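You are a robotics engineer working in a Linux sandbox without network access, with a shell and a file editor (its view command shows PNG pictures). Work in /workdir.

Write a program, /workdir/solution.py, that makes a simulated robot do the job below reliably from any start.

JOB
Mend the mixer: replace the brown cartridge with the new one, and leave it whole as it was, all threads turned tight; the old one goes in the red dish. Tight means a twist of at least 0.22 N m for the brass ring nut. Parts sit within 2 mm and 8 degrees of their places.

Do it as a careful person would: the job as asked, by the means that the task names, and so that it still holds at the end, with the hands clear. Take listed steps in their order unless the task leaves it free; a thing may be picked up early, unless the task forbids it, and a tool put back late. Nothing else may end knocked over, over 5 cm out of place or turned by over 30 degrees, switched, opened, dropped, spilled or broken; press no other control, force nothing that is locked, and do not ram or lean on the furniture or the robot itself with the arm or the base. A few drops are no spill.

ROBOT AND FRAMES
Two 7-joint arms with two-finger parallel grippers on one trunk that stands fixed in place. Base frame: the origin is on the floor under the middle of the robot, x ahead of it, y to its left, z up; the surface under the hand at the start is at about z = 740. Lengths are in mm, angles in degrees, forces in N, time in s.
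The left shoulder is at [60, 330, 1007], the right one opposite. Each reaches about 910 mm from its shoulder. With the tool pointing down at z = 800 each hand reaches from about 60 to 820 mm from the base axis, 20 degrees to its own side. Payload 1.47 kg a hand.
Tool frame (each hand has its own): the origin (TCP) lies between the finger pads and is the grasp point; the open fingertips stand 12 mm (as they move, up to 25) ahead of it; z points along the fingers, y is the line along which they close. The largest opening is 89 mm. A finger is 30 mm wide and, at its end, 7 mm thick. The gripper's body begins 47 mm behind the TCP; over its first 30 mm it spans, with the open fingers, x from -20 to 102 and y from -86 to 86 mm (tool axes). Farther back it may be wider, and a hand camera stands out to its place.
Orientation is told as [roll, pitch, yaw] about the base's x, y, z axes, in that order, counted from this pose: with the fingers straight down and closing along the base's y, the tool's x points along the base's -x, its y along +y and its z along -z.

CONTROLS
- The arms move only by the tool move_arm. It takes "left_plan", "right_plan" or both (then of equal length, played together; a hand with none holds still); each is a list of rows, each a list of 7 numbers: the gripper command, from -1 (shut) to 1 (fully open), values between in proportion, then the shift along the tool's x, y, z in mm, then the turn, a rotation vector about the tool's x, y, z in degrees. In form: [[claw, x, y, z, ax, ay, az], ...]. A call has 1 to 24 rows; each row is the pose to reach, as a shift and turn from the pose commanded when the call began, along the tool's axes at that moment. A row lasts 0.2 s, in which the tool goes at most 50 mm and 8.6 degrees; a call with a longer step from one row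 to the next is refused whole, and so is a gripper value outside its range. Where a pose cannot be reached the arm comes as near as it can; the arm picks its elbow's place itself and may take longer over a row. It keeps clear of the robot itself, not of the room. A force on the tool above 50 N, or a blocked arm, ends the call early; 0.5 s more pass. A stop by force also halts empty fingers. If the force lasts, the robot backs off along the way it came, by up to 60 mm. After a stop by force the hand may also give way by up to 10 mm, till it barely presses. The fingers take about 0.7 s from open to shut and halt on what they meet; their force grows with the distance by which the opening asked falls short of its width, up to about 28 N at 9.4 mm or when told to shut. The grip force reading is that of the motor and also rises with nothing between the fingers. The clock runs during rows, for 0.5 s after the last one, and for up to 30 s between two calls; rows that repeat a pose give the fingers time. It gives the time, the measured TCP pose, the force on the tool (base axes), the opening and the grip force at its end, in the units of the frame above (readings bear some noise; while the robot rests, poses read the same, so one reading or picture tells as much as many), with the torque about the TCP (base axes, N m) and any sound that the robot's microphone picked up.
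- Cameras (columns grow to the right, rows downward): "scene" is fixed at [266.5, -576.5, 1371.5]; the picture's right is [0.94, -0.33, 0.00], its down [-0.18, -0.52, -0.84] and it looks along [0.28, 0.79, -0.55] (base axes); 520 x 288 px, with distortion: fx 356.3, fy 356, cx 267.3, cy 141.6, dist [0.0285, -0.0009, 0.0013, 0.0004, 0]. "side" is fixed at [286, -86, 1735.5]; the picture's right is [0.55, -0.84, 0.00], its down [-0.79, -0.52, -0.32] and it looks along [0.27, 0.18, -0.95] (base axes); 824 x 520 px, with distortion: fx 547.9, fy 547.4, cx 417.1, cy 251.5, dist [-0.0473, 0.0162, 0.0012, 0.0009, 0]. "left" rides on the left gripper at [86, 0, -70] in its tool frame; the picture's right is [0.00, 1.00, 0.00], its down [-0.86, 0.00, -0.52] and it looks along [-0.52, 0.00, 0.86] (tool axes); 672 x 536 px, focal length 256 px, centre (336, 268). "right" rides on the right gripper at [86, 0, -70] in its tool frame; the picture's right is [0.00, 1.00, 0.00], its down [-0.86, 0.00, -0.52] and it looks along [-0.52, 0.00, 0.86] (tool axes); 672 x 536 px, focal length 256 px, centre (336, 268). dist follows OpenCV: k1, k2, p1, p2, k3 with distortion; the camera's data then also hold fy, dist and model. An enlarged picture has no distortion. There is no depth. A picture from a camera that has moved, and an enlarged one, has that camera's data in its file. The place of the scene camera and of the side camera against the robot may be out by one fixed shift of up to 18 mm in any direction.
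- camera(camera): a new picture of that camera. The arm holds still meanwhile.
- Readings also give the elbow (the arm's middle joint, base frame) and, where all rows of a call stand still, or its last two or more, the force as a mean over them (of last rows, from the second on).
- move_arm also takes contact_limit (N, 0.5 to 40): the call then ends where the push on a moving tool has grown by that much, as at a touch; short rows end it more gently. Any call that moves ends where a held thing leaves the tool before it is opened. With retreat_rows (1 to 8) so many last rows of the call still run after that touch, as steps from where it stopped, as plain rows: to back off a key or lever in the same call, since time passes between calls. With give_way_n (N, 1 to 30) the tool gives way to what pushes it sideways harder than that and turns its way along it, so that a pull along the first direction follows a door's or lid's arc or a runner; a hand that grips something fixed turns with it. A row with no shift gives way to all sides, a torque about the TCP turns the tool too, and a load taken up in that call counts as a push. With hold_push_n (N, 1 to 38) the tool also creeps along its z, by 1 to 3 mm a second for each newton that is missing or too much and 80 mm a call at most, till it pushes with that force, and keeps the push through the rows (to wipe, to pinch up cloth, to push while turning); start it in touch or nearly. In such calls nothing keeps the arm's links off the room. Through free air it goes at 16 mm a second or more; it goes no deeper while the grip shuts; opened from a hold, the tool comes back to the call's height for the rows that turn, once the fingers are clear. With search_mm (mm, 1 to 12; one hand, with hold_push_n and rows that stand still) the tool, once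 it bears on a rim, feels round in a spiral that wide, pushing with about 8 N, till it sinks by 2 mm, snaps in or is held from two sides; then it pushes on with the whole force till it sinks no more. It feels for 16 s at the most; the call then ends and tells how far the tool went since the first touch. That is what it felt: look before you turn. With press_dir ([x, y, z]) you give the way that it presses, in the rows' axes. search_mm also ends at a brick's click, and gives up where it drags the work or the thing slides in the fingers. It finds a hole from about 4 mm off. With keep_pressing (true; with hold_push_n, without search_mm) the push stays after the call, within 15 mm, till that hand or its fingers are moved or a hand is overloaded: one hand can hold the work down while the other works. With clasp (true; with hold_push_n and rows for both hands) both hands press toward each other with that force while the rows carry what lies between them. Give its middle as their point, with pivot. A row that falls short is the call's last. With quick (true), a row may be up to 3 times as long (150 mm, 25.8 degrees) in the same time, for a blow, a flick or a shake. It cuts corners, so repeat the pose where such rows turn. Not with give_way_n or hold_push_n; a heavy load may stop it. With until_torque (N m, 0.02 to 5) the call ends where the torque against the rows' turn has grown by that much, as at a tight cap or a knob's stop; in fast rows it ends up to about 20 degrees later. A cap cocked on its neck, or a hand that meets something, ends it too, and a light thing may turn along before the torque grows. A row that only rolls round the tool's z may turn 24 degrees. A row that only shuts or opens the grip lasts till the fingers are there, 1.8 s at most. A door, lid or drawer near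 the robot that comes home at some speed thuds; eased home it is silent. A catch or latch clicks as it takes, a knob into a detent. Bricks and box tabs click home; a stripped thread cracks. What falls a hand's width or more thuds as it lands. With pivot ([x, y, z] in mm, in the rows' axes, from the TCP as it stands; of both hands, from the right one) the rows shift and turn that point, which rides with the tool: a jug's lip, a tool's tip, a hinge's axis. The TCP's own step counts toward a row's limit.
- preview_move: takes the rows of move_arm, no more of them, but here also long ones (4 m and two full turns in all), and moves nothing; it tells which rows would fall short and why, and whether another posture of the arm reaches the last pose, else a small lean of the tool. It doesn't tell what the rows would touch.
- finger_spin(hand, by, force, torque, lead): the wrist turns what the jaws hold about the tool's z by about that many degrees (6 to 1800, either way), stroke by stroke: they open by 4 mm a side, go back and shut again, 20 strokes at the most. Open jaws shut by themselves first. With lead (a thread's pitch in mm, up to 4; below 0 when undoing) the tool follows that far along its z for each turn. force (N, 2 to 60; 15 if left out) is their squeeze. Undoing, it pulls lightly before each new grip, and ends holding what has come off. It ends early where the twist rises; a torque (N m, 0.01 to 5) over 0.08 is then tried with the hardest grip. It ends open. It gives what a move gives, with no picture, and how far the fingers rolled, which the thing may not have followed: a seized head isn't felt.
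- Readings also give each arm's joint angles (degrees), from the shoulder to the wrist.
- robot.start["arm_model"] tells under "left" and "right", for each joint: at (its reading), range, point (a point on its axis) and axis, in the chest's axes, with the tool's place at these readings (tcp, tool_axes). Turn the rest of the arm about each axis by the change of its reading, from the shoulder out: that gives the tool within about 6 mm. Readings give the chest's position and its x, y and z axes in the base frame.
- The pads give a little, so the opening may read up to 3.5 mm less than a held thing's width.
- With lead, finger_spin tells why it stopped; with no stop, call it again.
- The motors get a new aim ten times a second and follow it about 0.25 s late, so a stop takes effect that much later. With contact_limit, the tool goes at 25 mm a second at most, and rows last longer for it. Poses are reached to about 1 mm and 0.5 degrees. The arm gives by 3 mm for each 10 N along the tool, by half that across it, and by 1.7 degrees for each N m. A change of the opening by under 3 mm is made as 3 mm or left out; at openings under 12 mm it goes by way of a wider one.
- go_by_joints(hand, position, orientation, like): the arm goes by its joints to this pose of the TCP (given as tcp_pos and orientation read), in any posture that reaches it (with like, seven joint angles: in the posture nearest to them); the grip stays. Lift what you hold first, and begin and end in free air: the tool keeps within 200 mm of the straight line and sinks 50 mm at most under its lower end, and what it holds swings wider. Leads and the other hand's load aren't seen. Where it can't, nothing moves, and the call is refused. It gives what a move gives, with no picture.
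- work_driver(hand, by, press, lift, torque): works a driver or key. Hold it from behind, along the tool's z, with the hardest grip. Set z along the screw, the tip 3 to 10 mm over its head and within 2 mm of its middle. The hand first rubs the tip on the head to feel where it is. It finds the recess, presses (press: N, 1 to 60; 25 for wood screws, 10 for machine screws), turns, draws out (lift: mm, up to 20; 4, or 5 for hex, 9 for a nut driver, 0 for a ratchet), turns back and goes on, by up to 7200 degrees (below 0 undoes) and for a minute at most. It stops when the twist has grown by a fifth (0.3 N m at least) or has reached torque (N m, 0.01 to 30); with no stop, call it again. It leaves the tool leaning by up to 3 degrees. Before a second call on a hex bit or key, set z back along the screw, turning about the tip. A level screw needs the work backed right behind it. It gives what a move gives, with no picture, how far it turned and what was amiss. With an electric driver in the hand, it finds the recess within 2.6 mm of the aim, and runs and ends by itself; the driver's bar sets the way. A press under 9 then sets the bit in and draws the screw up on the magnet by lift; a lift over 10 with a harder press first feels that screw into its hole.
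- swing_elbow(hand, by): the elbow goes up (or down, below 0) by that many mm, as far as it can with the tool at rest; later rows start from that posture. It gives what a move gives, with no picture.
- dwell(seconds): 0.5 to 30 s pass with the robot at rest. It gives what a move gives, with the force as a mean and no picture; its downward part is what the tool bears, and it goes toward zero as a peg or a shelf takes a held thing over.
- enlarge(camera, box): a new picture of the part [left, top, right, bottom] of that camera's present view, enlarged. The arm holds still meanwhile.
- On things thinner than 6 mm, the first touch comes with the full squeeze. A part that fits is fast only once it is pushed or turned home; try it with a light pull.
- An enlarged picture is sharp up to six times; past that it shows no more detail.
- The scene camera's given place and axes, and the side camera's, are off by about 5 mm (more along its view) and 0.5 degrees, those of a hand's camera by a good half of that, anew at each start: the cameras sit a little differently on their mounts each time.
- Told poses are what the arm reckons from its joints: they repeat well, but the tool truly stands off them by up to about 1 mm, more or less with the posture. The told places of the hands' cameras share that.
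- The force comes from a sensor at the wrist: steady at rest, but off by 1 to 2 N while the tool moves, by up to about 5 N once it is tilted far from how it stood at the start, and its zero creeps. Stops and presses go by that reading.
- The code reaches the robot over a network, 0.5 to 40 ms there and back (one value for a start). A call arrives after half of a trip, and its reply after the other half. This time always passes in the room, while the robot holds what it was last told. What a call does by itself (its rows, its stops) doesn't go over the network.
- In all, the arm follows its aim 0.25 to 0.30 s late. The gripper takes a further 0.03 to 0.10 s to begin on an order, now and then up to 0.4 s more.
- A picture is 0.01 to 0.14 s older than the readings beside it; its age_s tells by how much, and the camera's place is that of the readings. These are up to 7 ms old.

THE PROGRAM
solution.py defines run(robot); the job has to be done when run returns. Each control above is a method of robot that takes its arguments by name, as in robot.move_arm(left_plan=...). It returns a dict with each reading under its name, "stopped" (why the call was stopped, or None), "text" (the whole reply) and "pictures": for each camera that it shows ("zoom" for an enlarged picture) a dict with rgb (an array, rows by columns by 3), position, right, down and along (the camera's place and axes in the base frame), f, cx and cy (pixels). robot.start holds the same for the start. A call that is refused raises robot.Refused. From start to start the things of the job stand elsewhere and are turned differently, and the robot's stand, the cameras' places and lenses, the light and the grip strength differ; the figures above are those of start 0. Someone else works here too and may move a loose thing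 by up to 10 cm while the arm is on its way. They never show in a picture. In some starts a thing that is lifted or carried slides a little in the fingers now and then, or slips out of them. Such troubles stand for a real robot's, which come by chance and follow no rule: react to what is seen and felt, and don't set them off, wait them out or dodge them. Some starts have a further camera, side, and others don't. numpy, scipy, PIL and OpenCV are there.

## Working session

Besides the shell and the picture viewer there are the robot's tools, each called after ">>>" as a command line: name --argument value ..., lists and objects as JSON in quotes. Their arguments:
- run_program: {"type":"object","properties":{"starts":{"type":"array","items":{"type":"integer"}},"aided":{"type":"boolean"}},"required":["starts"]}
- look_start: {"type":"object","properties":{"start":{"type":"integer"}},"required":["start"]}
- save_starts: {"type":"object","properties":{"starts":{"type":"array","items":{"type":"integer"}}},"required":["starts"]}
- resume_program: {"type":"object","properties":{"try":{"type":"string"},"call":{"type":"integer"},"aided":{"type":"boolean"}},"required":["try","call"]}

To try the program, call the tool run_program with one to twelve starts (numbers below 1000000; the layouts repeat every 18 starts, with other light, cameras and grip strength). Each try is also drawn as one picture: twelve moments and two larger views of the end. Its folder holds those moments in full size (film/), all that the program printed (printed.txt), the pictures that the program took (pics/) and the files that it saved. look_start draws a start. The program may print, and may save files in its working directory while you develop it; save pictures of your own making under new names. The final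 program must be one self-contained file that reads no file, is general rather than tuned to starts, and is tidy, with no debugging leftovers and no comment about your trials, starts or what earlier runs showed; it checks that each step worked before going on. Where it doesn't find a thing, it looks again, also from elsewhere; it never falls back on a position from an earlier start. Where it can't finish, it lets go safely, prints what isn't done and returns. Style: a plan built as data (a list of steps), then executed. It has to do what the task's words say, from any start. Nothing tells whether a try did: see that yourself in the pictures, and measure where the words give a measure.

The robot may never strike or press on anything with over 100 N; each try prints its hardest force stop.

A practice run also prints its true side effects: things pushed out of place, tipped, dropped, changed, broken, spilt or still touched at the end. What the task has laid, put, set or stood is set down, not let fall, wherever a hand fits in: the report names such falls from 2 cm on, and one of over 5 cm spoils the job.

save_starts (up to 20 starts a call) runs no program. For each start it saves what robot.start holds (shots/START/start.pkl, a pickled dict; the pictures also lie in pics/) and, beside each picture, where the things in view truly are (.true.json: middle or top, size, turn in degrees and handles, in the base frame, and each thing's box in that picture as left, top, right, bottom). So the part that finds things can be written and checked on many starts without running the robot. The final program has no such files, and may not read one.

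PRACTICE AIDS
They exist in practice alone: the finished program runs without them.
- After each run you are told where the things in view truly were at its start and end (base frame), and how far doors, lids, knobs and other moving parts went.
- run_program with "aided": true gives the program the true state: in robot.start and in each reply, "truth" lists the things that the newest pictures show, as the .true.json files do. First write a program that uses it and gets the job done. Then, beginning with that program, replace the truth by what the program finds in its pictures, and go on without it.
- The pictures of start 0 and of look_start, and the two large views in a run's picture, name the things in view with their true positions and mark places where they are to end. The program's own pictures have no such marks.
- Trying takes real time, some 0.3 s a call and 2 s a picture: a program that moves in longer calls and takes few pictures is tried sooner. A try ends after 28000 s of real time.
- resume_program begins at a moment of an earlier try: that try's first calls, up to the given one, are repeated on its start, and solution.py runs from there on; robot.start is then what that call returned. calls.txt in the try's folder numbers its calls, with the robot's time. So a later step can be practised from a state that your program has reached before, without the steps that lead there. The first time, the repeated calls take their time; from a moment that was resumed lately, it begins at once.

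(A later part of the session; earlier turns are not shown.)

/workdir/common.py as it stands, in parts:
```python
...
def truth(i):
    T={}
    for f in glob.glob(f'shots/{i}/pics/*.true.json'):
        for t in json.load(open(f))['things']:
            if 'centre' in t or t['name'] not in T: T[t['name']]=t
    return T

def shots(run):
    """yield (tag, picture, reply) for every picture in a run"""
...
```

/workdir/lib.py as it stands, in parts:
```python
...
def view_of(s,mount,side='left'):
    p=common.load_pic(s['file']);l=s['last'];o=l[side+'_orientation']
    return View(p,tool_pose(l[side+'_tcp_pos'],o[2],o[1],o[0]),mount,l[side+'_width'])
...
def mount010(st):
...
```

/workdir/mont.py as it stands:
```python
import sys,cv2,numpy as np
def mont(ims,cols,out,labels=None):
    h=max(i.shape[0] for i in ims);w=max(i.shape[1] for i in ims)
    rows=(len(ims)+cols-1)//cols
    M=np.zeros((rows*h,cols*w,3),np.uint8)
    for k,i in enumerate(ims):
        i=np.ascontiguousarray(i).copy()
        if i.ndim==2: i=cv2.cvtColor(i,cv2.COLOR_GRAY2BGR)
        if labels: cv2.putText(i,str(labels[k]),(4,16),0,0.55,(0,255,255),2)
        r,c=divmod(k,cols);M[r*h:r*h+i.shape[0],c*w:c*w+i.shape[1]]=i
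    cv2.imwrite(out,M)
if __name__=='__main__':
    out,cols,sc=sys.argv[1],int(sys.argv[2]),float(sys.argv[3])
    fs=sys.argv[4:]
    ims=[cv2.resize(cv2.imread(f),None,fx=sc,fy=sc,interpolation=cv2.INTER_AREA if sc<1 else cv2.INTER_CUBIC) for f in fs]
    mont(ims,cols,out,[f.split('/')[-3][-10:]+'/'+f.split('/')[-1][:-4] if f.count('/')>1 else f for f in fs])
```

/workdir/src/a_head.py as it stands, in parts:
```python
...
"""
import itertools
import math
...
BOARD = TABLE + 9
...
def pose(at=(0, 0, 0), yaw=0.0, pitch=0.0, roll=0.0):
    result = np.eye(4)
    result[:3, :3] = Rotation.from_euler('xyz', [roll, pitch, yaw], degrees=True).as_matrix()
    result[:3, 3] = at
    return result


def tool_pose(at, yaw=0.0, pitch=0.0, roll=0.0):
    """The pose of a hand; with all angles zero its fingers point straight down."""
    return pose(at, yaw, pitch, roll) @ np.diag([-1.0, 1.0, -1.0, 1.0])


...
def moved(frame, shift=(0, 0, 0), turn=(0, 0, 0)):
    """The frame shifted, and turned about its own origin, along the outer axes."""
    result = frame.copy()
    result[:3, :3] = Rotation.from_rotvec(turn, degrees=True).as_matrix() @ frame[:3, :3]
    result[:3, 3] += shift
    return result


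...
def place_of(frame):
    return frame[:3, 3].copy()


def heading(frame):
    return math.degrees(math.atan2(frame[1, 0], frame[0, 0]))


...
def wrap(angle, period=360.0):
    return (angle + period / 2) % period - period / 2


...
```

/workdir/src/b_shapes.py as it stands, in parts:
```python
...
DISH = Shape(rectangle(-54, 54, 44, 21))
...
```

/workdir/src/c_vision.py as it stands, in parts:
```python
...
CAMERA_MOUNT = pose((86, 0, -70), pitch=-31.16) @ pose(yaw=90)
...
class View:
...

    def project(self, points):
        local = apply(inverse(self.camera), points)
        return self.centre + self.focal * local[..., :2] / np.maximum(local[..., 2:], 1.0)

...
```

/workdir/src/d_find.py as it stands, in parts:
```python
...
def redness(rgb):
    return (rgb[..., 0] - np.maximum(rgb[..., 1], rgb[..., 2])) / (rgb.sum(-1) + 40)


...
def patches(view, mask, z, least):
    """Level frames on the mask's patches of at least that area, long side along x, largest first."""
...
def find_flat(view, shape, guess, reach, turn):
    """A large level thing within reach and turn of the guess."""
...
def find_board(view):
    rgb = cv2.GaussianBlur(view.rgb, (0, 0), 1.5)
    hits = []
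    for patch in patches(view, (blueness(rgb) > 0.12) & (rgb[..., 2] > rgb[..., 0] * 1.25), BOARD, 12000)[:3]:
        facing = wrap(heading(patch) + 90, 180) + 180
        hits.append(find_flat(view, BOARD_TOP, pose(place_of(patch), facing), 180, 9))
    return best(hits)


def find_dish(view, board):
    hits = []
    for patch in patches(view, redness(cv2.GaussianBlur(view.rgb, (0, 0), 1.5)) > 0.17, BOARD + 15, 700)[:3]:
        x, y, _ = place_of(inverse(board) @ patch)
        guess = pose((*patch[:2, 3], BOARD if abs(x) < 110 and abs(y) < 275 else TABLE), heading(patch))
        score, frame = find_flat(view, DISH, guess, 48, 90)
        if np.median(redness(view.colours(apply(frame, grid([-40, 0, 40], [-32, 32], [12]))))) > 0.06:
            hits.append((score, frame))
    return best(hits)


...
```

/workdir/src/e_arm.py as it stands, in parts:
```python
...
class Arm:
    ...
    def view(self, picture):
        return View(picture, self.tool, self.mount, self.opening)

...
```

View /workdir/runs/011_start0/film.png

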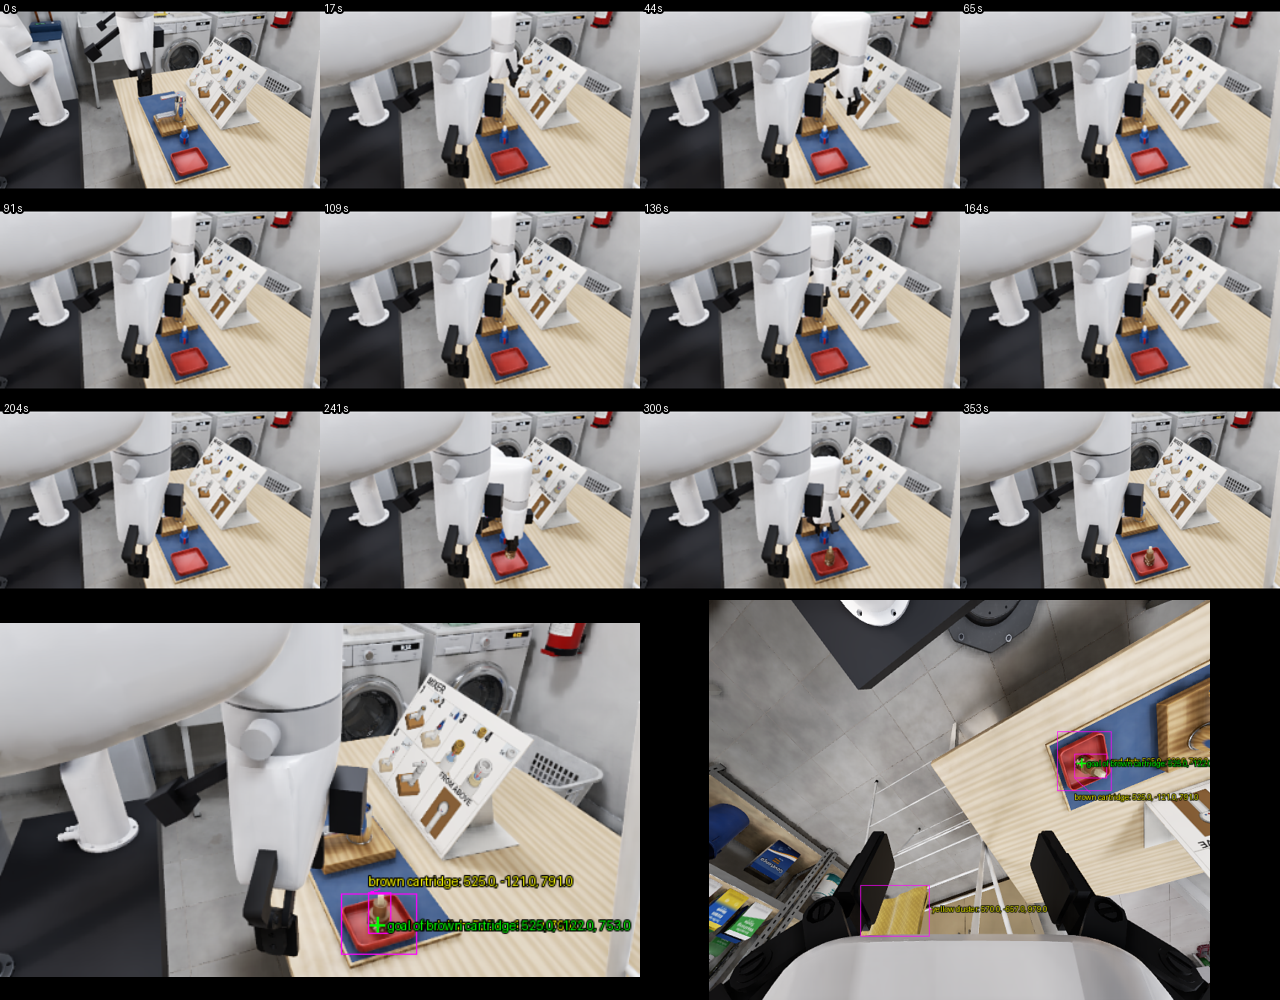

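```bash
cd /workdir && sed -n 143,226p runs/011_start0/trace.txt | cut -c1-190
```

```text
 113  178.0       turn_nut(ring nut, 20, 5) -> None at T[577.6, 90.1, 884.9, 20.5, 0.2, 0.1] w 38.1 F [0.3, 2.1, 0.3] tw -0.03 poppop
 115  183.3       turn_nut(ring nut, 280, 14) -> None at T[577.4, 89.3, 885.6, -59.4, -0.1, -0.3] w 38.1 F [0.0, -0.1, -0.1] tw 0.00 poppop
 116  184.1     lift(left, ring nut, 52.40)
 117  187.4       touch(left, T[577.8, 89.7, 941.3, -59.5, 0.0, 0.0], 7, 4) -> False at T[578.2, 89.8, 941.7, -59.5, -0.1, -0.3] w 38.1 F [-0.1, -0.4, -0.7] tw 0.00 poppop
 118  187.4       find_in_hand(P[578.6, 90.3, 909.6, -59.7, 0.0]) -> (0.83, P[578.8, 88.3, 908.1, -59.8, 1.0])
 118  187.4       look_in_hand(left) -> True hold T[-1.1, 0.0, 33.6, 0.3, 0.8, 0.1]
 118  187.4     = lift -> True
 118  187.4   = pick -> True
 118  187.4   put(left)
 118  187.4     parking(ring nut) -> list288
 120  197.4     travel(left, T[531.3, 338.4, 817.6, 80.3, 0.8, 0.1]) -> None at T[530.9, 338.7, 817.8, 80.4, 0.7, 0.4] w 38.1 F [-0.5, -0.4, -0.6] tw 0.01 poppop
 121  197.4     find_in_hand(P[531.0, 339.8, 784.2, 80.1, 0.3]) -> (0.82, P[530.8, 338.4, 785.1, 80.5, 0.8])
 121  197.4     look_in_hand(left) -> True hold T[-0.1, 0.2, 32.7, -0.1, 0.0, -0.0]
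 121  197.4     parking(ring nut) -> list288
 123  202.9     touch(left, T[531.3, 339.4, 770.7, 79.9, 0.0, -0.0], 3, 2.50) -> True at T[531.2, 338.6, 781.2, 79.9, 0.2, 0.3] w 38.1 F [-0.7, -0.2, 0.2] tw 0.00 poppop
 123  202.9     lower(left, T[531.3, 339.4, 781.7, 79.9, 0.0, -0.0], 4) -> -0.48 at T[531.2, 338.6, 781.2, 79.9, 0.2, 0.3] w 38.1 F [-0.7, -0.2, 0.2] tw 0.00 poppop
 123  202.9     release(left, P[531.5, 339.5, 749.0, 80.0, 0.0])
 124  204.3       grip(left, 60.60) -> None at T[531.7, 339.6, 781.2, 79.9, 0.2, 0.3] w 60.5 F [-0.3, -0.3, 0.0] tw 0.00 poppop
 126  205.2     find_part(ring nut, P[531.5, 339.5, 749.0, 80.0, 0.0]) -> (0.96, P[530.9, 338.2, 748.7, 79.6, 0.0])
 126  205.2   = put -> True
 126  205.2   locate(ring nut)
 126  205.2 carry_out(put the old cartridge in the dish)
 126  205.2   locate(old cartridge)
 126  205.2   locate(old cartridge)
 126  205.2   choose(old cartridge, list324) -> Move(4 left hold T[-0.0, -0.0, 66.4, -165.0, 0.0, 0.0] -> P[524.0, -120.2, 753.0, 149.9, 0.0])
 126  205.2   pick(old cartridge, Move(4 left hold T[-0.0, -0.0, 66.4, -165.0, 0.0, 0.0] -> P[524.0, -120.2, 753.0, 149.9, 0.0]))
 126  205.2     inspect_tap()
 127  210.0       travel(left, T[577.8, 89.7, 940.0, 0.1, 0.0, 0.0], 89.00) -> None at T[575.8, 88.7, 939.1, 0.3, 0.0, 0.3] w 88.5 F [-0.4, -0.5, -0.1] tw 0.00 poppop
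 128  210.0       find_flat(BLOCK, P[577.8, 89.7, 857.0, 180.0, 0.0], 12, 6) -> (0.92, P[577.6, 89.7, 857.0, 179.9, 0.0])
 129  210.0       find_on_tap(old cartridge, P[577.6, 89.7, 857.0, 179.9, 0.0]) -> (0.74, P[577.2, 89.4, 819.0, 179.6, 0.0])
 129  210.0     = inspect_tap -> 
 130  212.5     travel(left, T[577.2, 89.4, 940.4, 14.6, 0.0, 0.0], 46.00) -> None at T[575.8, 88.8, 939.9, 14.5, -0.2, 0.1] w 45.8 F [-0.3, -0.7, -0.2] tw 0.00 poppop
 131  213.3     settle(left, T[577.2, 89.4, 940.4, 14.6, 0.0, 0.0], 0.80) -> None at T[576.8, 89.2, 940.0, 14.4, -0.2, 0.1] w 45.8 F [-0.3, -0.6, -0.3] tw 0.01 poppop
 132  216.1     touch(left, T[577.2, 89.4, 885.4, 14.6, 0.0, 0.0], 5, 5) -> False at T[577.0, 89.5, 885.0, 14.4, -0.2, 0.1] w 45.8 F [-0.5, -0.6, -0.1] tw 0.00 poppop
 135  218.3     settle(left, T[577.2, 89.4, 885.4, 14.6, 0.0, 0.0]) -> None at T[577.6, 88.4, 886.2, 14.9, 0.1, -0.3] w 45.8 F [-0.2, -0.6, -0.2] tw -0.01 poppop
 136  219.7     grip(left, 0) -> None at T[577.9, 89.4, 886.2, 15.0, 0.0, -0.2] w 23.4 F [-0.3, 1.5, 2.0] tw 0.01 poppop
 136  219.7     lift(left, old cartridge, 53.02)
 137  223.1       touch(left, T[577.2, 89.4, 938.4, 14.6, 0.0, 0.0], 9, 4) -> False at T[577.1, 88.8, 939.0, 14.9, 0.1, -0.3] w 23.4 F [-0.1, -0.5, -1.0] tw 0.00 poppop
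 138  223.1       find_in_hand(P[576.3, 88.7, 871.8, 179.5, 0.1]) -> (0.77, P[577.6, 89.1, 871.2, 178.9, 0.6])
 138  223.1       look_in_hand(left) -> True hold T[0.6, -0.4, 67.8, -164.0, 0.1, -0.9]
 138  223.1     = lift -> True
 138  223.1   = pick -> True
 138  223.1   put(left)
 139  227.7     travel(left, T[523.6, -119.6, 855.8, -14.2, 0.1, -0.9]) -> None at T[524.4, -120.4, 856.2, -13.9, 0.0, -1.1] w 23.4 F [-0.2, -0.4, -0.8] tw 0.00 poppop
 140  227.7     find_in_hand(P[524.9, -121.3, 788.4, 150.1, 0.2]) -> (0.78, P[524.9, -121.4, 788.4, 150.0, 0.3])
 140  227.7     look_in_hand(left) -> True hold T[0.7, -0.3, 67.9, -163.9, 0.1, -0.8]
 141  227.7     find_flat(DISH, P[526.5, -123.3, 749.0, 179.6, 0.0], 48, 90) -> (0.69, P[507.6, -121.6, 749.0, 180.0, 0.0])
 141  227.7     find_dish(P[556.4, 89.5, 749.0, 180.0, 0.0]) -> (0.69, P[507.6, -121.6, 749.0, 180.0, 0.0])
 142  231.0     travel(left, T[507.1, -121.0, 855.9, -13.9, 0.1, -0.8]) -> None at T[508.1, -121.4, 856.8, -13.9, 0.0, -1.1] w 23.4 F [-0.5, -0.4, -0.8] tw 0.00 poppop
 143  231.0     find_in_hand(P[508.6, -122.4, 789.0, 150.0, 0.3]) -> (0.77, P[508.6, -122.4, 789.0, 150.0, 0.3])
 143  231.0     look_in_hand(left) -> True hold T[0.7, -0.3, 67.8, -163.9, 0.2, -0.8]
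 144  231.0     find_flat(DISH, P[526.5, -123.4, 749.0, 179.8, 0.0], 48, 90) -> (0.73, P[526.4, -121.6, 749.0, 179.7, 0.0])
 144  231.0     find_dish(P[556.4, 89.5, 749.0, 180.0, 0.0]) -> (0.73, P[526.4, -121.6, 749.0, 179.7, 0.0])
 145  233.9     travel(left, T[526.0, -121.0, 855.8, -14.2, 0.2, -0.8]) -> None at T[527.2, -121.5, 856.3, -13.9, 0.0, -1.1] w 23.4 F [-0.2, -0.6, -0.9] tw -0.01 poppop
 146  233.9     find_in_hand(P[527.7, -122.5, 788.5, 150.0, 0.3]) -> (0.79, P[527.6, -122.5, 788.5, 150.1, 0.3])
 146  233.9     look_in_hand(left) -> True hold T[0.7, -0.3, 67.8, -164.0, 0.1, -0.8]
 147  233.9     find_flat(DISH, P[526.7, -123.2, 749.0, 179.7, 0.0], 48, 90) -> (0.69, P[508.0, -121.4, 749.0, 180.0, 0.0])
 147  233.9     find_dish(P[556.4, 89.5, 749.0, 180.0, 0.0]) -> (0.69, P[508.0, -121.4, 749.0, 180.0, 0.0])
 148  236.6     travel(left, T[507.6, -120.8, 855.8, -14.1, 0.1, -0.8]) -> None at T[508.4, -121.1, 856.2, -13.9, 0.0, -1.1] w 23.4 F [-0.1, -0.6, -0.8] tw 0.00 poppop
 149  236.6     find_in_hand(P[508.8, -122.1, 788.4, 150.1, 0.3]) -> (0.77, P[508.9, -122.1, 788.4, 150.0, 0.3])
 149  236.6     look_in_hand(left) -> True hold T[0.7, -0.3, 67.8, -163.9, 0.2, -0.8]
 150  236.6     find_flat(DISH, P[526.6, -123.4, 749.0, 179.6, 0.0], 48, 90) -> (0.75, P[526.8, -124.0, 749.0, 179.4, 0.0])
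 150  236.6     find_dish(P[556.4, 89.5, 749.0, 180.0, 0.0]) -> (0.75, P[526.8, -124.0, 749.0, 179.4, 0.0])
 151  239.4     travel(left, T[526.4, -123.4, 855.8, -14.5, 0.2, -0.8]) -> None at T[527.3, -124.2, 856.2, -14.4, 0.1, -1.0] w 23.4 F [-0.2, -0.5, -0.7] tw 0.00 poppop
 152  239.4     find_in_hand(P[527.7, -125.1, 788.4, 149.5, 0.2]) -> (0.79, P[527.7, -125.1, 788.4, 149.5, 0.2])
 152  239.4     look_in_hand(left) -> True hold T[0.6, -0.3, 67.8, -163.9, 0.2, -0.8]
 153  239.4     find_flat(DISH, P[526.6, -123.1, 749.0, 179.8, 0.0], 48, 90) -> (0.69, P[508.0, -121.4, 749.0, 180.0, 0.0])
 153  239.4     find_dish(P[556.4, 89.5, 749.0, 180.0, 0.0]) -> (0.69, P[508.0, -121.4, 749.0, 180.0, 0.0])
 154  242.3     travel(left, T[507.6, -120.8, 855.8, -14.0, 0.2, -0.8]) -> None at T[508.5, -121.1, 856.7, -13.9, -0.1, -1.2] w 23.4 F [-0.3, -0.8, -0.9] tw 0.00 poppop
 155  242.3     find_in_hand(P[509.1, -122.3, 788.9, 150.0, 0.5]) -> (0.77, P[509.0, -122.2, 788.9, 150.1, 0.5])
 155  242.3     look_in_hand(left) -> True hold T[0.7, -0.3, 67.8, -164.0, 0.1, -0.8]
 156  242.3     find_flat(DISH, P[526.9, -122.9, 749.0, 179.7, 0.0], 48, 90) -> (0.75, P[526.9, -121.0, 749.0, 179.9, 0.0])
 156  242.3     find_dish(P[556.4, 89.5, 749.0, 180.0, 0.0]) -> (0.75, P[526.9, -121.0, 749.0, 179.9, 0.0])
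 156  242.3   !! put: Trouble('the old cartridge cannot be set down where it should go')
 156  242.3   put(left)
 156  242.3     parking(old cartridge) -> list288
 157  246.4     travel(left, T[630.7, -35.2, 851.9, 16.0, 0.1, -0.8]) -> None at T[631.4, -35.7, 852.9, 16.0, 0.0, -0.9] w 23.4 F [-0.1, -0.7, -0.5] tw 0.01 poppop
 158  246.4     find_in_hand(P[632.2, -36.1, 785.1, 180.0, 0.1]) -> (0.78, P[632.4, -36.0, 785.2, -179.2, 0.4])
 158  246.4     look_in_hand(left) -> True hold T[0.5, -0.4, 67.7, -164.8, 0.4, -0.8]
 158  246.4     parking(old cartridge) -> list288
 160  252.6     touch(left, T[630.8, -35.2, 805.8, 15.2, 0.4, -0.8], 3, 2.50) -> True at T[631.3, -36.2, 816.1, 15.5, 0.0, -0.9] w 23.4 F [0.2, -0.5, -0.1] tw 0.00 poppop
 160  252.6     lower(left, T[630.8, -35.2, 816.8, 15.2, 0.4, -0.8], 4) -> -0.67 at T[631.3, -36.2, 816.1, 15.5, 0.0, -0.9] w 23.4 F [0.2, -0.5, -0.1] tw 0.00 poppop
 160  252.6     release(left, P[631.4, -35.5, 749.0, 180.0, 0.0])
 161  254.0       grip(left, 46.00) -> None at T[631.2, -36.1, 816.1, 15.5, 0.0, -0.9] w 45.5 F [-0.3, -0.6, -0.1] tw 0.00 poppop
```

```bash
cd /workdir && cat > t19.py <<'E'
exec(open('lib.py').read())
L=pickle.load(open(f'runs/{sys.argv[1]}/log.pkl','rb'))
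def tp(r): o=r['left_orientation'];return tool_pose(r['left_tcp_pos'],o[2],o[1],o[0])
last=L[0][2];cmd=tp(last)
for i,(n,kw,r) in enumerate(L[1:],1):
    if n!='move_arm': continue
    if 'left_plan' in kw:
        row=kw['left_plan'][-1];c2=cmd@moved(np.eye(4),row[1:4],row[4:]);d=place_of(c2)-place_of(cmd);m=place_of(tp(r))-place_of(tp(last))
        if r['stopped']: c2=tp(r)
        if np.linalg.norm(d)<3 and len(kw['left_plan'])==1: print(i,'cmd',d,'moved',m,'err',place_of(tp(r))-place_of(c2))
        cmd=c2
    last=r
E
python t19.py 011_start0; ls runs/011_start0/pics | head -80 | tr '\n' ' '
```

```text
18 cmd [0. 0. 0.] moved [0.2 0.1 0.2] err [ 0.19  0.19 -0.2 ]
26 cmd [0.6  0.53 0.43] moved [1.3 0.7 1.2] err [ 0.09 -0.35  0.33]
27 cmd [-0.7  -0.18 -0.77] moved [-0.9  0.6 -1.2] err [-0.11  0.43 -0.1 ]
28 cmd [ 0.21 -0.77  0.44] moved [-0.2 -1.1 -0.1] err [-0.52  0.1  -0.63]
34 cmd [-0.33 -0.28  0.46] moved [ 0.  -0.2  0.1] err [ 0.34  0.22 -0.77]
43 cmd [0.47 0.82 1.36] moved [1.2 0.8 2.2] err [0.67 0.88 1.17]
44 cmd [-0.71  0.04 -0.86] moved [-1.1  0.3 -0.9] err [0.28 1.14 1.12]
45 cmd [ 0.38 -0.27  0.05] moved [ 0.   0.1 -0.3] err [-0.1   1.52  0.78]
47 cmd [0.28 0.03 0.35] moved [ 0.  -0.1  0. ] err [-0.23  0.53  0.42]
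48 cmd [0.28 0.13 0.35] moved [0.  0.  0.1] err [-0.51  0.4   0.17]
49 cmd [0.28 0.13 0.25] moved [ 1.2 -0.1  0.9] err [0.41 0.17 0.82]
55 cmd [ 0.01  0.01 -0.  ] moved [0.1 0.1 0.3] err [-0.22  0.05 -0.77]
65 cmd [-0.15  0.36  0.74] moved [-0.5  1.4  1.4] err [-0.2   0.69 -0.08]
66 cmd [ 0.35 -1.04 -0.66] moved [ 0.6 -1.4 -1.1] err [ 0.05  0.33 -0.52]
67 cmd [-0.25  0.36  0.44] moved [-0.1 -0.2  1. ] err [ 0.2  -0.23  0.04]
71 cmd [0. 0. 0.] moved [ 0.  -0.1 -0.1] err [-0.29  0.27 -0.41]
72 cmd [ 0.35  0.06 -0.11] moved [ 0.   0.1 -0.1] err [-0.65  0.31 -0.39]
73 cmd [ 0.35 -0.04 -0.01] moved [ 1.1 -0.3 -0.2] err [ 0.1   0.05 -0.58]
74 cmd [-0.75  0.26  0.18] moved [-1.2  0.4  0.4] err [-0.35  0.2  -0.36]
82 cmd [ 0.    0.   -0.08] moved [-0.4 -0.5 -0.6] err [-0.05 -0.3  -0.27]
83 cmd [0. 0. 0.] moved [0.3 0.5 0.2] err [ 0.25  0.2  -0.07]
84 cmd [-0.15 -0.14 -0.51] moved [ 0.  -0.1 -1.2] err [ 0.4   0.24 -0.75]
85 cmd [-0.15 -0.04  0.69] moved [0.  0.2 0.9] err [ 0.55  0.48 -0.54]
86 cmd [-0.15 -0.24 -0.21] moved [-0.2  0.   0.2] err [ 0.49  0.72 -0.13]
94 cmd [ 0.   -0.   -0.08] moved [ 0.1  0.  -0.9] err [-0.01  0.32 -0.63]
95 cmd [0. 0. 0.] moved [ 0.2 -0.1  0.3] err [ 0.19  0.22 -0.33]
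96 cmd [ 0.35  0.26 -0.21] moved [ 0.3 -0.1  0.1] err [ 0.14 -0.14 -0.02]
97 cmd [ 0.05  0.36 -0.31] moved [ 0.2  1.1 -0.1] err [0.29 0.6  0.2 ]
98 cmd [-0.15 -0.74 -0.21] moved [-0.6 -1.  -1.1] err [-0.17  0.35 -0.69]
108 cmd [0. 0. 0.] moved [-0.1  0.2  0.2] err [ 0.13  0.35 -0.16]
109 cmd [0.15 0.26 0.35] moved [0.2 0.  1. ] err [0.18 0.09 0.48]
110 cmd [-0.05  0.26 -0.65] moved [ 0.   0.9 -1.2] err [ 0.23  0.73 -0.07]
111 cmd [-0.05 -0.64  0.56] moved [-0.1 -1.   1. ] err [0.18 0.37 0.37]
122 cmd [ 0.04  0.98 -0.96] moved [ 0.1  0.6 -1. ] err [0.1  0.7  0.26]
131 cmd [1.39 0.65 0.48] moved [1.  0.4 0.1] err [-1.27  0.11 -0.86]
133 cmd [ 0.19 -0.05  0.38] moved [0.1 0.2 1. ] err [-1.    0.8  -0.24]
134 cmd [ 0.08 -0.26 -0.62] moved [ 0.1 -0.1 -1.2] err [-0.99  0.96 -0.82]
135 cmd [-0.01 -0.15  0.58] moved [ 0.4 -1.2  1.4] err [-0.57 -0.09  0.  ]
159 cmd [ 0.14  0.05 -0.1 ] moved [ 0.1  0.  -0.2] err [-0.73  0.43 -0.56]
169 cmd [-1.03 -0.53  0.41] moved [-1.3 -0.9  0.5] err [ 0.43  0.78 -0.36]
172 cmd [ 0.44  0.4  -0.13] moved [0.2 0.1 0.4] err [ 0.05  0.26 -0.03]
173 cmd [ 0.24  0.3  -0.53] moved [ 0.1  0.4 -0.1] err [-0.1   0.36  0.4 ]
174 cmd [ 0.15 -0.1  -0.43] moved [ 0.7 -0.4 -0.9] err [ 0.45  0.06 -0.07]
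194 cmd [-1.21 -0.36 -0.  ] moved [-1.3 -0.6  0.3] err [ 0.42 -0.09  0.23]
197 cmd [ 0.16  0.72 -0.75] moved [ 0.2  0.9 -1.1] err [ 0.57 -0.03  0.28]
198 cmd [-0.04 -0.17  0.35] moved [ 0.1 -0.1  0.1] err [0.71 0.04 0.03]
205 cmd [-0.83 -0.17  0.97] moved [-1.3  0.1  0.8] err [ 0.65 -0.29 -0.02]
206 cmd [ 0.48 -0.26  0.17] moved [ 1.  -0.6  0.9] err [ 1.17 -0.63  0.71]
207 cmd [-0.53  0.33 -0.73] moved [-1.1  0.1 -1.3] err [ 0.6  -0.86  0.14]
209 cmd [0. 0. 0.] moved [ 0.1 -0.1  0.3] err [ 1.35 -0.37  0.64]
235 cmd [-0.    0.01  0.  ] moved [0. 0. 0.] err [-0.86  0.14 -0.2 ]
238 cmd [ 0.02 -0.02 -0.  ] moved [0. 0. 0.] err [-0.88  0.15 -0.2 ]
000_left.json 000_left.png 000_right.json 000_right.png 000_scene.json 000_scene.png 000_side.json 000_side.png 004_left.json 004_left.png 007_zoom.json 007_zoom.png 010_zoom.json 010_zoom.png 012_zoom.json 012_zoom.png 015_zoom.json 015_zoom.png 018_zoom.json 018_zoom.png 021_zoom.json 021_zoom.png 024_left.json 024_left.png 026_left.json 026_left.png 027_zoom.json 027_zoom.png 030_left.json 030_left.png 031_zoom.json 031_zoom.png 040_zoom.json 040_zoom.png 043_zoom.json 043_zoom.png 049_zoom.json 049_zoom.png 052_left.json 052_left.png 053_zoom.json 053_zoom.png 066_zoom.json 066_zoom.png 068_zoom.json 068_zoom.png 075_zoom.json 075_zoom.png 077_left.json 077_left.png 078_zoom.json 078_zoom.png 144_zoom.json 144_zoom.png 148_zoom.json 148_zoom.png 154_zoom.json 154_zoom.png 156_left.json 156_left.png 157_zoom.json 157_zoom.png 167_zoom.json 167_zoom.png 170_zoom.json 170_zoom.png 171_left.json 171_left.png 173_zoom.json 173_zoom.png 174_left.json 174_left.png 176_zoom.json 176_zoom.png 177_left.json 177_left.png 179_zoom.json 179_zoom.png 180_left.json 180_left.png 
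```

```bash
cd /workdir && python mont.py v/a.png 2 1 runs/011_start0/pics/171_left.png runs/011_start0/pics/174_left.png runs/011_start0/pics/177_left.png runs/011_start0/pics/024_left.png
```

```text
(no output)
```

View /workdir/v/a.png

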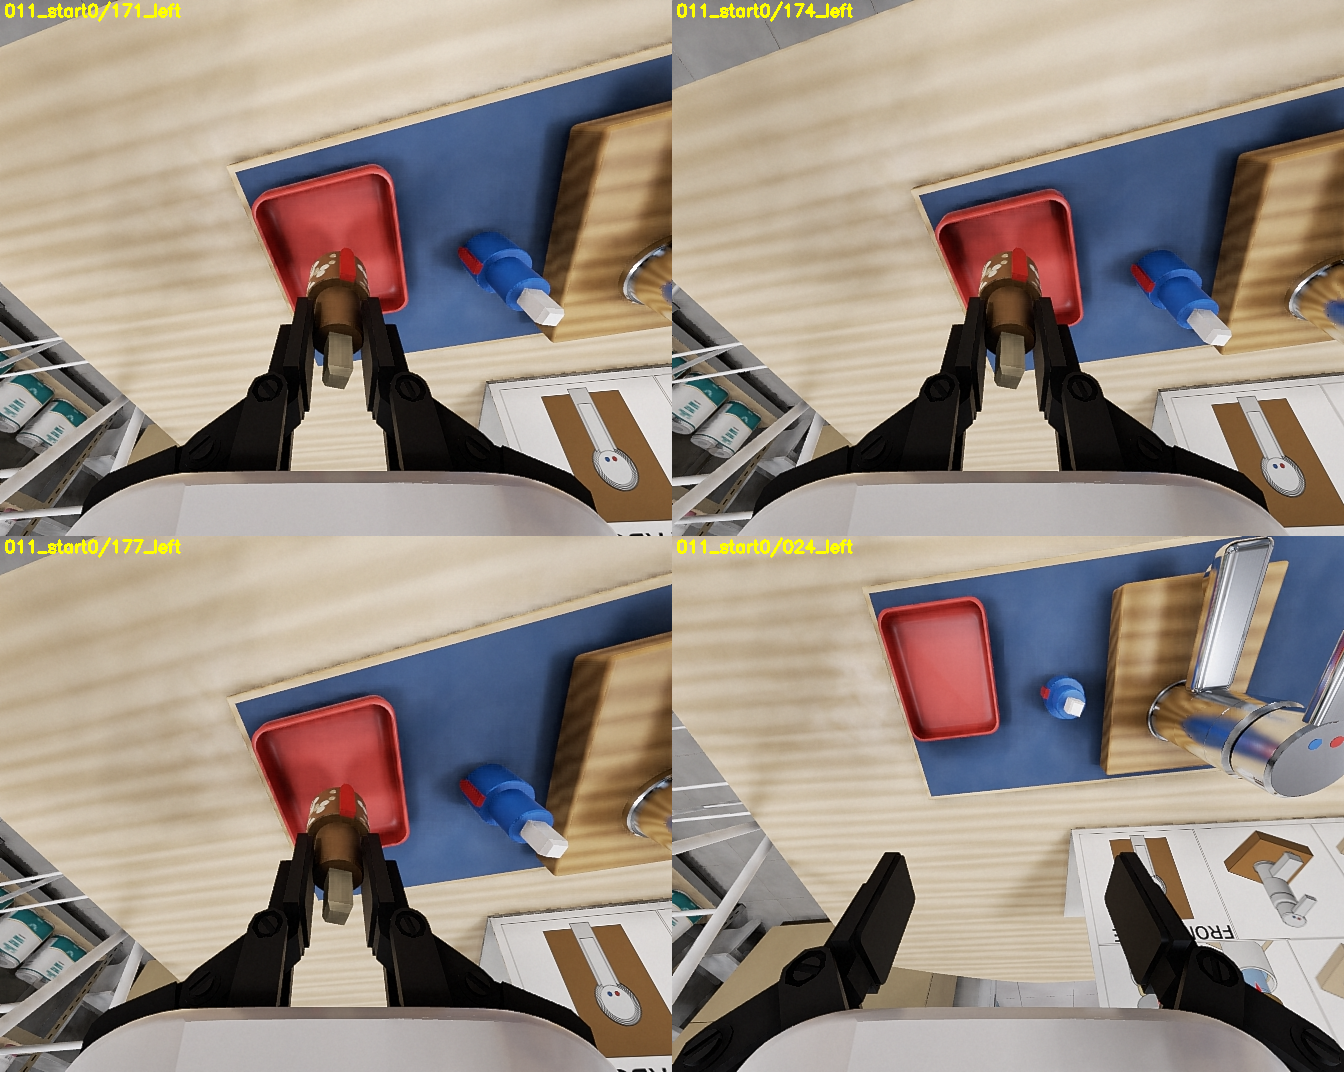

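```bash
cd /workdir && python - <<'E'
import re
def sub(f,a,b):
    s=open(f).read(); assert s.count(a)==1,(f,a,s.count(a)); open(f,'w').write(s.replace(a,b))
sub('src/c_vision.py','''    def project(self, points):''','''    def repainted(self, grey):
        """The same view with another image in place of the picture."""
        other = copy.copy(self)
        other.rgb, other.fields = np.dstack([grey] * 3).astype(np.float32), {}
        return other

    def project(self, points):''')
sub('src/a_head.py','import itertools','import copy\nimport itertools')
sub('src/d_find.py','''    hits = []
    for patch in patches(view, redness(cv2.GaussianBlur(view.rgb, (0, 0), 1.5)) > 0.17, BOARD + 15, 700)[:3]:''','''    red = redness(cv2.GaussianBlur(view.rgb, (0, 0), 1.5))
    silhouette = view.repainted(np.interp(red, [0.11, 0.21], [60, 200]))
    hits = []
    for patch in patches(view, red > 0.17, BOARD + 15, 700)[:3]:''')
sub('src/d_find.py','find_flat(view, DISH, guess, 48, 90)','find_flat(silhouette, DISH, guess, 48, 90)')
E
cat > t20.py <<'E'
exec(open('lib.py').read())
import glob
for run in sorted(glob.glob('runs/01[01]_*')):
    run=run[5:];st=int(run.split('start')[1])%18;T=common.truth(st);ax=T['chrome dome cover']['centre']
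    board=pose((ax[0]-22,ax[1],BOARD),180);out=[]
    for s in common.shots(run):
        if s['cam'] not in('left','right'): continue
        v=view_of(s,mount010(st) if s['cam']=='left' and run<'011' else CAMERA_MOUNT,s['cam'])
        sc,f=find_dish(v,board)
        if f is not None: out.append('%d:%.2f(%.0f,%.0f,%.0f)'%(s['i'],sc,f[0,3],f[1,3],wrap(heading(f),180)))
    print(run,T.get('red dish',{}).get('centre'),T.get('red dish',{}).get('yaw'),' '.join(out))
E
python t20.py
```

```text
010_start1 [625.0, -172.0, 760.0] -90.0 0:0.65(622,-175,0) 0:0.54(614,-170,0) 3:0.54(622,-172,0) 7:0.65(625,-172,0) 13:0.45(624,-174,0) 16:0.72(625,-169,1) 20:0.60(627,-174,0) 27:0.65(624,-171,0) 34:0.66(625,-173,0) 44:0.65(625,-171,0) 51:0.65(624,-171,0) 61:0.65(625,-174,0) 107:0.65(624,-171,0) 117:0.65(625,-171,1) 124:0.65(625,-172,0) 135:0.66(625,-171,0) 138:0.53(614,-159,0) 152:0.65(624,-171,0) 172:0.65(624,-172,0) 216:0.65(625,-172,0) 236:0.65(624,-171,0) 243:0.66(624,-172,0)
010_start12 None -90.0 0:0.65(573,-224,-1) 0:0.42(567,-222,1) 3:0.49(571,-223,1) 7:0.61(574,-223,0) 13:0.44(581,-221,-0) 16:0.75(574,-217,0) 20:0.56(578,-221,-0) 27:0.57(574,-223,1) 34:0.55(575,-225,0) 44:0.58(574,-223,0) 51:0.58(574,-224,1) 61:0.55(574,-224,1) 99:0.59(574,-223,0) 109:0.60(574,-223,1) 116:0.62(574,-223,1) 126:0.57(574,-224,0) 129:0.55(566,-211,0) 143:0.58(574,-223,0) 163:0.61(574,-223,0) 207:0.59(574,-223,0) 227:0.61(574,-223,0) 234:0.55(574,-223,1)
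010_start13 [575.0, -122.0, 760.0] -90.0 0:0.64(575,-125,0) 0:0.50(569,-124,0) 3:0.56(572,-124,0) 7:0.65(574,-124,0) 13:0.44(580,-122,-1) 16:0.71(574,-120,1) 20:0.60(577,-121,-0) 27:0.65(574,-124,0) 34:0.65(574,-124,0) 44:0.65(574,-123,0) 51:0.64(573,-124,0) 61:0.63(574,-124,0) 107:0.65(574,-124,0) 117:0.64(574,-124,0) 124:0.63(574,-124,0) 134:0.64(574,-125,-0) 137:0.53(566,-112,-0) 151:0.64(574,-124,-0) 171:0.65(574,-124,-0) 215:0.65(574,-123,0) 235:0.64(574,-124,0) 242:0.64(574,-123,-0)
010_start17 None -90.0 0:0.65(626,-72,0) 0:0.59(610,-67,-0) 3:0.43(620,-74,0) 7:0.53(624,-73,-0) 13:0.46(624,-74,-0) 16:0.67(624,-74,0) 20:0.47(626,-74,-0) 27:0.55(623,-73,-0) 34:0.56(623,-73,-0) 44:0.52(623,-73,-0) 51:0.59(623,-73,-0) 61:0.56(623,-72,-0) 107:0.56(623,-73,-0) 117:0.56(623,-73,-0) 124:0.57(623,-72,-0) 134:0.56(623,-73,-0) 137:0.54(614,-62,-0) 142:0.52(636,-74,90) 151:0.55(636,-73,90) 155:0.53(623,-73,0)
010_start4 None 81.0 0:0.57(705,-78,-8) 0:0.60(695,-75,-9) 3:0.43(712,-74,-10) 7:0.44(712,-80,-9) 13:0.63(713,-80,-9) 16:0.69(711,-78,-9) 20:0.50(713,-69,-8) 27:0.44(712,-80,-9) 34:0.44(712,-81,-9) 44:0.44(712,-80,-9) 51:0.44(712,-81,-9) 61:0.44(713,-81,-9) 107:0.45(712,-81,-9) 117:0.44(713,-81,-9) 124:0.45(712,-81,-9) 134:0.44(712,-81,-9) 137:0.54(696,-70,-9) 151:0.45(712,-81,-9) 171:0.44(712,-80,-9) 217:0.44(712,-81,-9) 237:0.44(712,-81,-9) 244:0.44(712,-81,-9)
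010_start5 [475.0, -172.0, 760.0] -90.0 0:0.78(473,-172,-0) 0:0.52(474,-176,-0) 3:0.54(472,-175,-0) 7:0.65(475,-175,-0) 13:0.45(474,-173,-0) 16:0.73(473,-172,1) 20:0.61(476,-171,0) 27:0.65(474,-175,-0) 34:0.69(474,-175,-0) 44:0.68(474,-174,0) 51:0.67(474,-174,-0) 62:0.68(474,-174,-0) 100:0.67(474,-174,-0) 110:0.67(475,-174,-0) 117:0.66(474,-174,-0) 127:0.68(474,-175,-0) 130:0.55(465,-161,-0) 144:0.66(474,-173,-0) 164:0.69(474,-173,-0) 208:0.66(474,-174,-0) 229:0.66(474,-175,-0) 236:0.68(474,-174,-0)
010_start8 [475.0, -22.0, 760.0] -90.0 0:0.78(467,-23,0) 0:0.48(471,-23,1) 3:0.56(473,-23,0) 7:0.63(474,-22,0) 13:0.45(475,-22,0) 16:0.75(474,-20,0) 20:0.63(476,-21,0) 27:0.64(475,-23,-0) 34:0.64(475,-23,0) 44:0.64(475,-22,0) 51:0.63(475,-22,0) 61:0.64(475,-23,0) 107:0.64(475,-23,-0) 117:0.64(475,-22,0) 124:0.64(475,-23,0) 134:0.63(475,-23,0) 137:0.55(467,-11,0) 151:0.64(475,-23,0) 171:0.64(475,-23,0) 175:0.64(475,-23,0)
010_start9 [575.0, -122.0, 760.0] -90.0 0:0.65(576,-126,1) 0:0.42(577,-122,0) 3:0.48(572,-122,0) 7:0.61(574,-123,1) 13:0.44(581,-123,-0) 16:0.69(575,-120,1) 20:0.60(578,-122,0) 27:0.62(574,-123,0) 34:0.55(574,-110,1) 44:0.58(574,-111,1) 51:0.57(574,-111,1) 61:0.53(574,-111,1) 107:0.64(574,-123,1) 117:0.58(574,-111,0) 124:0.58(574,-111,0) 134:0.54(574,-111,0) 137:0.52(566,-110,0) 151:0.58(575,-111,1) 155:0.56(574,-111,0)
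011_start0 [525.0, -122.0, 760.0] -90.0 0:0.83(516,-120,-0) 0:0.44(521,-122,1) 3:0.63(525,-122,-0) 17:0.83(526,-122,-0) 19:0.83(526,-122,-0) 22:0.65(526,-123,-0) 40:0.65(526,-122,0) 61:0.64(526,-123,-0) 128:0.65(526,-122,0) 141:0.70(523,-121,0) 144:0.69(522,-121,-0) 147:0.68(524,-121,-0) 150:0.69(522,-121,-0) 153:0.67(523,-121,-0) 156:0.69(522,-121,-0) 165:0.76(524,-122,-0) 180:0.68(523,-121,-0) 187:0.77(524,-122,0) 190:0.58(526,-123,-0) 204:0.50(527,-111,0) 214:0.59(526,-111,-0) 217:0.59(526,-110,0) 227:0.59(526,-111,-0) 230:0.59(526,-111,-0) 233:0.59(526,-111,-0) 236:0.59(526,-111,-0) 239:0.59(526,-111,-0)
```

```bash
cd /workdir && cat > sub.py <<'E'
def sub(f,a,b):
    f='/workdir/src/'+f if '/' not in f else f
    s=open(f).read(); assert s.count(a)==1,(f,a,s.count(a)); open(f,'w').write(s.replace(a,b))
E
python - <<'E'
from sub import sub
sub('c_vision.py','''    def repainted(self, grey):
        """The same view with another image in place of the picture."""
        other = copy.copy(self)
        other.rgb, other.fields = np.dstack([grey] * 3).astype(np.float32), {}
''','''    def masked(self, kept):
        """The same view, faded to plain grey where kept goes from 1 to 0."""
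        other = copy.copy(self)
        other.rgb, other.fields = (120 + (self.rgb - 120) * kept[..., None]).astype(np.float32), {}
''')
sub('d_find.py','silhouette = view.repainted(np.interp(red, [0.11, 0.21], [60, 200]))','reds = view.masked(np.interp(red, [0.11, 0.19], [0, 1]))')
sub('d_find.py','find_flat(silhouette,','find_flat(reds,')
E
python t20.py
```

```text
010_start1 [625.0, -172.0, 760.0] -90.0 0:0.81(621,-175,-1) 0:0.82(623,-168,1) 3:0.84(623,-171,0) 7:0.89(624,-171,0) 13:0.86(626,-173,0) 16:0.83(626,-172,0) 20:0.86(627,-172,0) 27:0.89(624,-171,0) 34:0.90(624,-172,0) 44:0.89(624,-171,0) 51:0.88(624,-171,0) 61:0.90(625,-173,0) 107:0.89(624,-171,0) 117:0.89(624,-171,1) 124:0.88(625,-172,0) 135:0.89(624,-171,0) 138:0.68(620,-159,0) 152:0.89(624,-171,0) 172:0.89(624,-171,0) 216:0.89(624,-172,0) 236:0.89(624,-171,0) 243:0.89(624,-171,0)
010_start12 None -90.0 0:0.79(573,-221,-0) 0:0.81(572,-220,0) 3:0.84(571,-221,1) 7:0.87(573,-222,1) 13:0.85(577,-220,-0) 16:0.80(574,-217,1) 20:0.85(578,-220,0) 27:0.86(573,-222,0) 34:0.87(574,-223,0) 44:0.87(574,-222,0) 51:0.86(574,-223,1) 61:0.86(573,-223,0) 99:0.87(574,-222,0) 109:0.87(573,-222,0) 116:0.87(574,-222,0) 126:0.87(574,-223,0) 129:0.77(575,-211,-0) 143:0.87(574,-222,0) 163:0.87(574,-222,0) 207:0.87(574,-222,0) 227:0.87(574,-222,0) 234:0.86(573,-222,0)
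010_start13 [575.0, -122.0, 760.0] -90.0 0:0.81(573,-127,-0) 0:0.82(574,-122,-0) 3:0.85(572,-123,-0) 7:0.89(573,-123,0) 13:0.84(577,-121,0) 16:0.81(575,-121,0) 20:0.84(577,-121,-0) 27:0.90(574,-123,0) 34:0.89(573,-123,-0) 44:0.89(573,-122,0) 51:0.88(573,-123,0) 61:0.90(574,-123,0) 107:0.89(573,-123,-0) 117:0.90(573,-123,0) 124:0.90(573,-123,0) 134:0.89(574,-124,0) 137:0.71(574,-112,-0) 151:0.88(573,-123,-0) 171:0.91(573,-123,-0) 215:0.89(573,-123,0) 235:0.89(574,-123,-0) 242:0.89(574,-123,-0)
010_start17 None -90.0 0:0.84(622,-70,0) 0:0.67(610,-73,-1) 3:0.85(621,-73,-0) 7:0.87(623,-72,-0) 13:0.87(625,-72,-0) 16:0.86(625,-73,-1) 20:0.86(626,-72,-0) 27:0.87(623,-72,-0) 34:0.87(623,-72,-0) 44:0.87(623,-72,-0) 51:0.87(623,-72,-0) 61:0.89(623,-72,-0) 107:0.87(623,-72,-0) 117:0.89(623,-72,-0) 124:0.87(622,-72,-0) 134:0.87(623,-72,0) 137:0.69(623,-62,-0) 142:0.59(623,-72,-0) 151:0.66(623,-72,-0) 155:0.86(623,-72,-0)
010_start4 None 81.0 0:0.83(715,-80,-8) 0:0.60(707,-76,-10) 3:0.80(710,-78,-9) 7:0.83(711,-79,-9) 13:0.86(713,-79,-9) 16:0.83(711,-78,-9) 20:0.85(711,-80,-9) 27:0.82(711,-79,-9) 34:0.82(711,-80,-9) 44:0.82(711,-79,-9) 51:0.82(711,-80,-9) 61:0.83(711,-80,-9) 107:0.82(711,-80,-9) 117:0.82(712,-80,-9) 124:0.83(711,-80,-9) 134:0.82(711,-80,-9) 137:0.58(696,-70,-9) 151:0.82(711,-80,-9) 171:0.82(711,-80,-9) 217:0.82(711,-80,-9) 237:0.82(711,-80,-9) 244:0.81(711,-80,-9)
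010_start5 [475.0, -172.0, 760.0] -90.0 0:0.82(471,-171,-0) 0:0.83(475,-174,0) 3:0.85(475,-173,-0) 7:0.89(475,-174,-0) 13:0.87(477,-172,-0) 16:0.84(474,-173,-1) 20:0.86(477,-170,0) 27:0.89(473,-173,0) 34:0.89(474,-174,-0) 44:0.90(474,-173,0) 51:0.89(474,-173,0) 62:0.89(473,-173,0) 100:0.88(474,-172,-0) 110:0.88(475,-173,0) 117:0.88(474,-173,-0) 127:0.90(474,-173,0) 130:0.74(473,-161,-0) 144:0.87(474,-172,-0) 164:0.90(474,-172,0) 208:0.88(474,-172,0) 229:0.90(474,-173,-0) 236:0.89(474,-173,-0)
010_start8 [475.0, -22.0, 760.0] -90.0 0:0.82(470,-21,0) 0:0.83(474,-21,0) 3:0.86(473,-21,0) 7:0.88(474,-22,0) 13:0.85(476,-21,1) 16:0.85(475,-21,0) 20:0.86(476,-20,0) 27:0.88(474,-22,0) 34:0.87(474,-22,0) 44:0.87(474,-22,0) 51:0.88(474,-22,0) 61:0.88(474,-22,0) 107:0.88(475,-22,-0) 117:0.87(475,-22,0) 124:0.87(474,-22,0) 134:0.88(475,-22,0) 137:0.66(467,-11,0) 151:0.87(474,-22,0) 171:0.88(475,-22,-0) 175:0.88(475,-22,0)
010_start9 [575.0, -122.0, 760.0] -90.0 0:0.78(575,-127,1) 0:0.80(574,-121,0) 3:0.85(573,-121,0) 7:0.92(573,-122,0) 13:0.87(576,-122,0) 16:0.85(577,-122,0) 20:0.87(578,-120,0) 27:0.90(573,-122,0) 34:0.91(573,-122,0) 44:0.90(574,-122,0) 51:0.91(574,-122,0) 61:0.91(574,-122,0) 107:0.91(573,-122,0) 117:0.91(573,-122,0) 124:0.91(574,-122,0) 134:0.90(573,-122,0) 137:0.63(574,-110,0) 151:0.90(574,-122,0) 155:0.91(574,-122,0)
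011_start0 [525.0, -122.0, 760.0] -90.0 0:0.73(516,-118,-0) 0:0.83(525,-122,-0) 3:0.87(525,-121,-0) 17:0.83(526,-120,-0) 19:0.83(526,-120,-0) 22:0.88(526,-121,-0) 40:0.88(525,-121,0) 61:0.88(526,-122,-0) 128:0.88(526,-121,0) 141:0.73(528,-123,-0) 144:0.72(528,-124,-0) 147:0.71(528,-123,-0) 150:0.72(526,-123,-1) 153:0.71(528,-123,-0) 156:0.73(528,-123,-0) 165:0.83(525,-124,-0) 180:0.75(528,-124,-0) 187:0.82(525,-124,-0) 190:0.80(526,-122,-0) 204:0.81(525,-121,-0) 214:0.80(526,-122,0) 217:0.80(526,-121,0) 227:0.82(526,-122,-0) 230:0.81(526,-122,-0) 233:0.81(526,-122,0) 236:0.81(526,-122,-0) 239:0.81(526,-122,-0)
```

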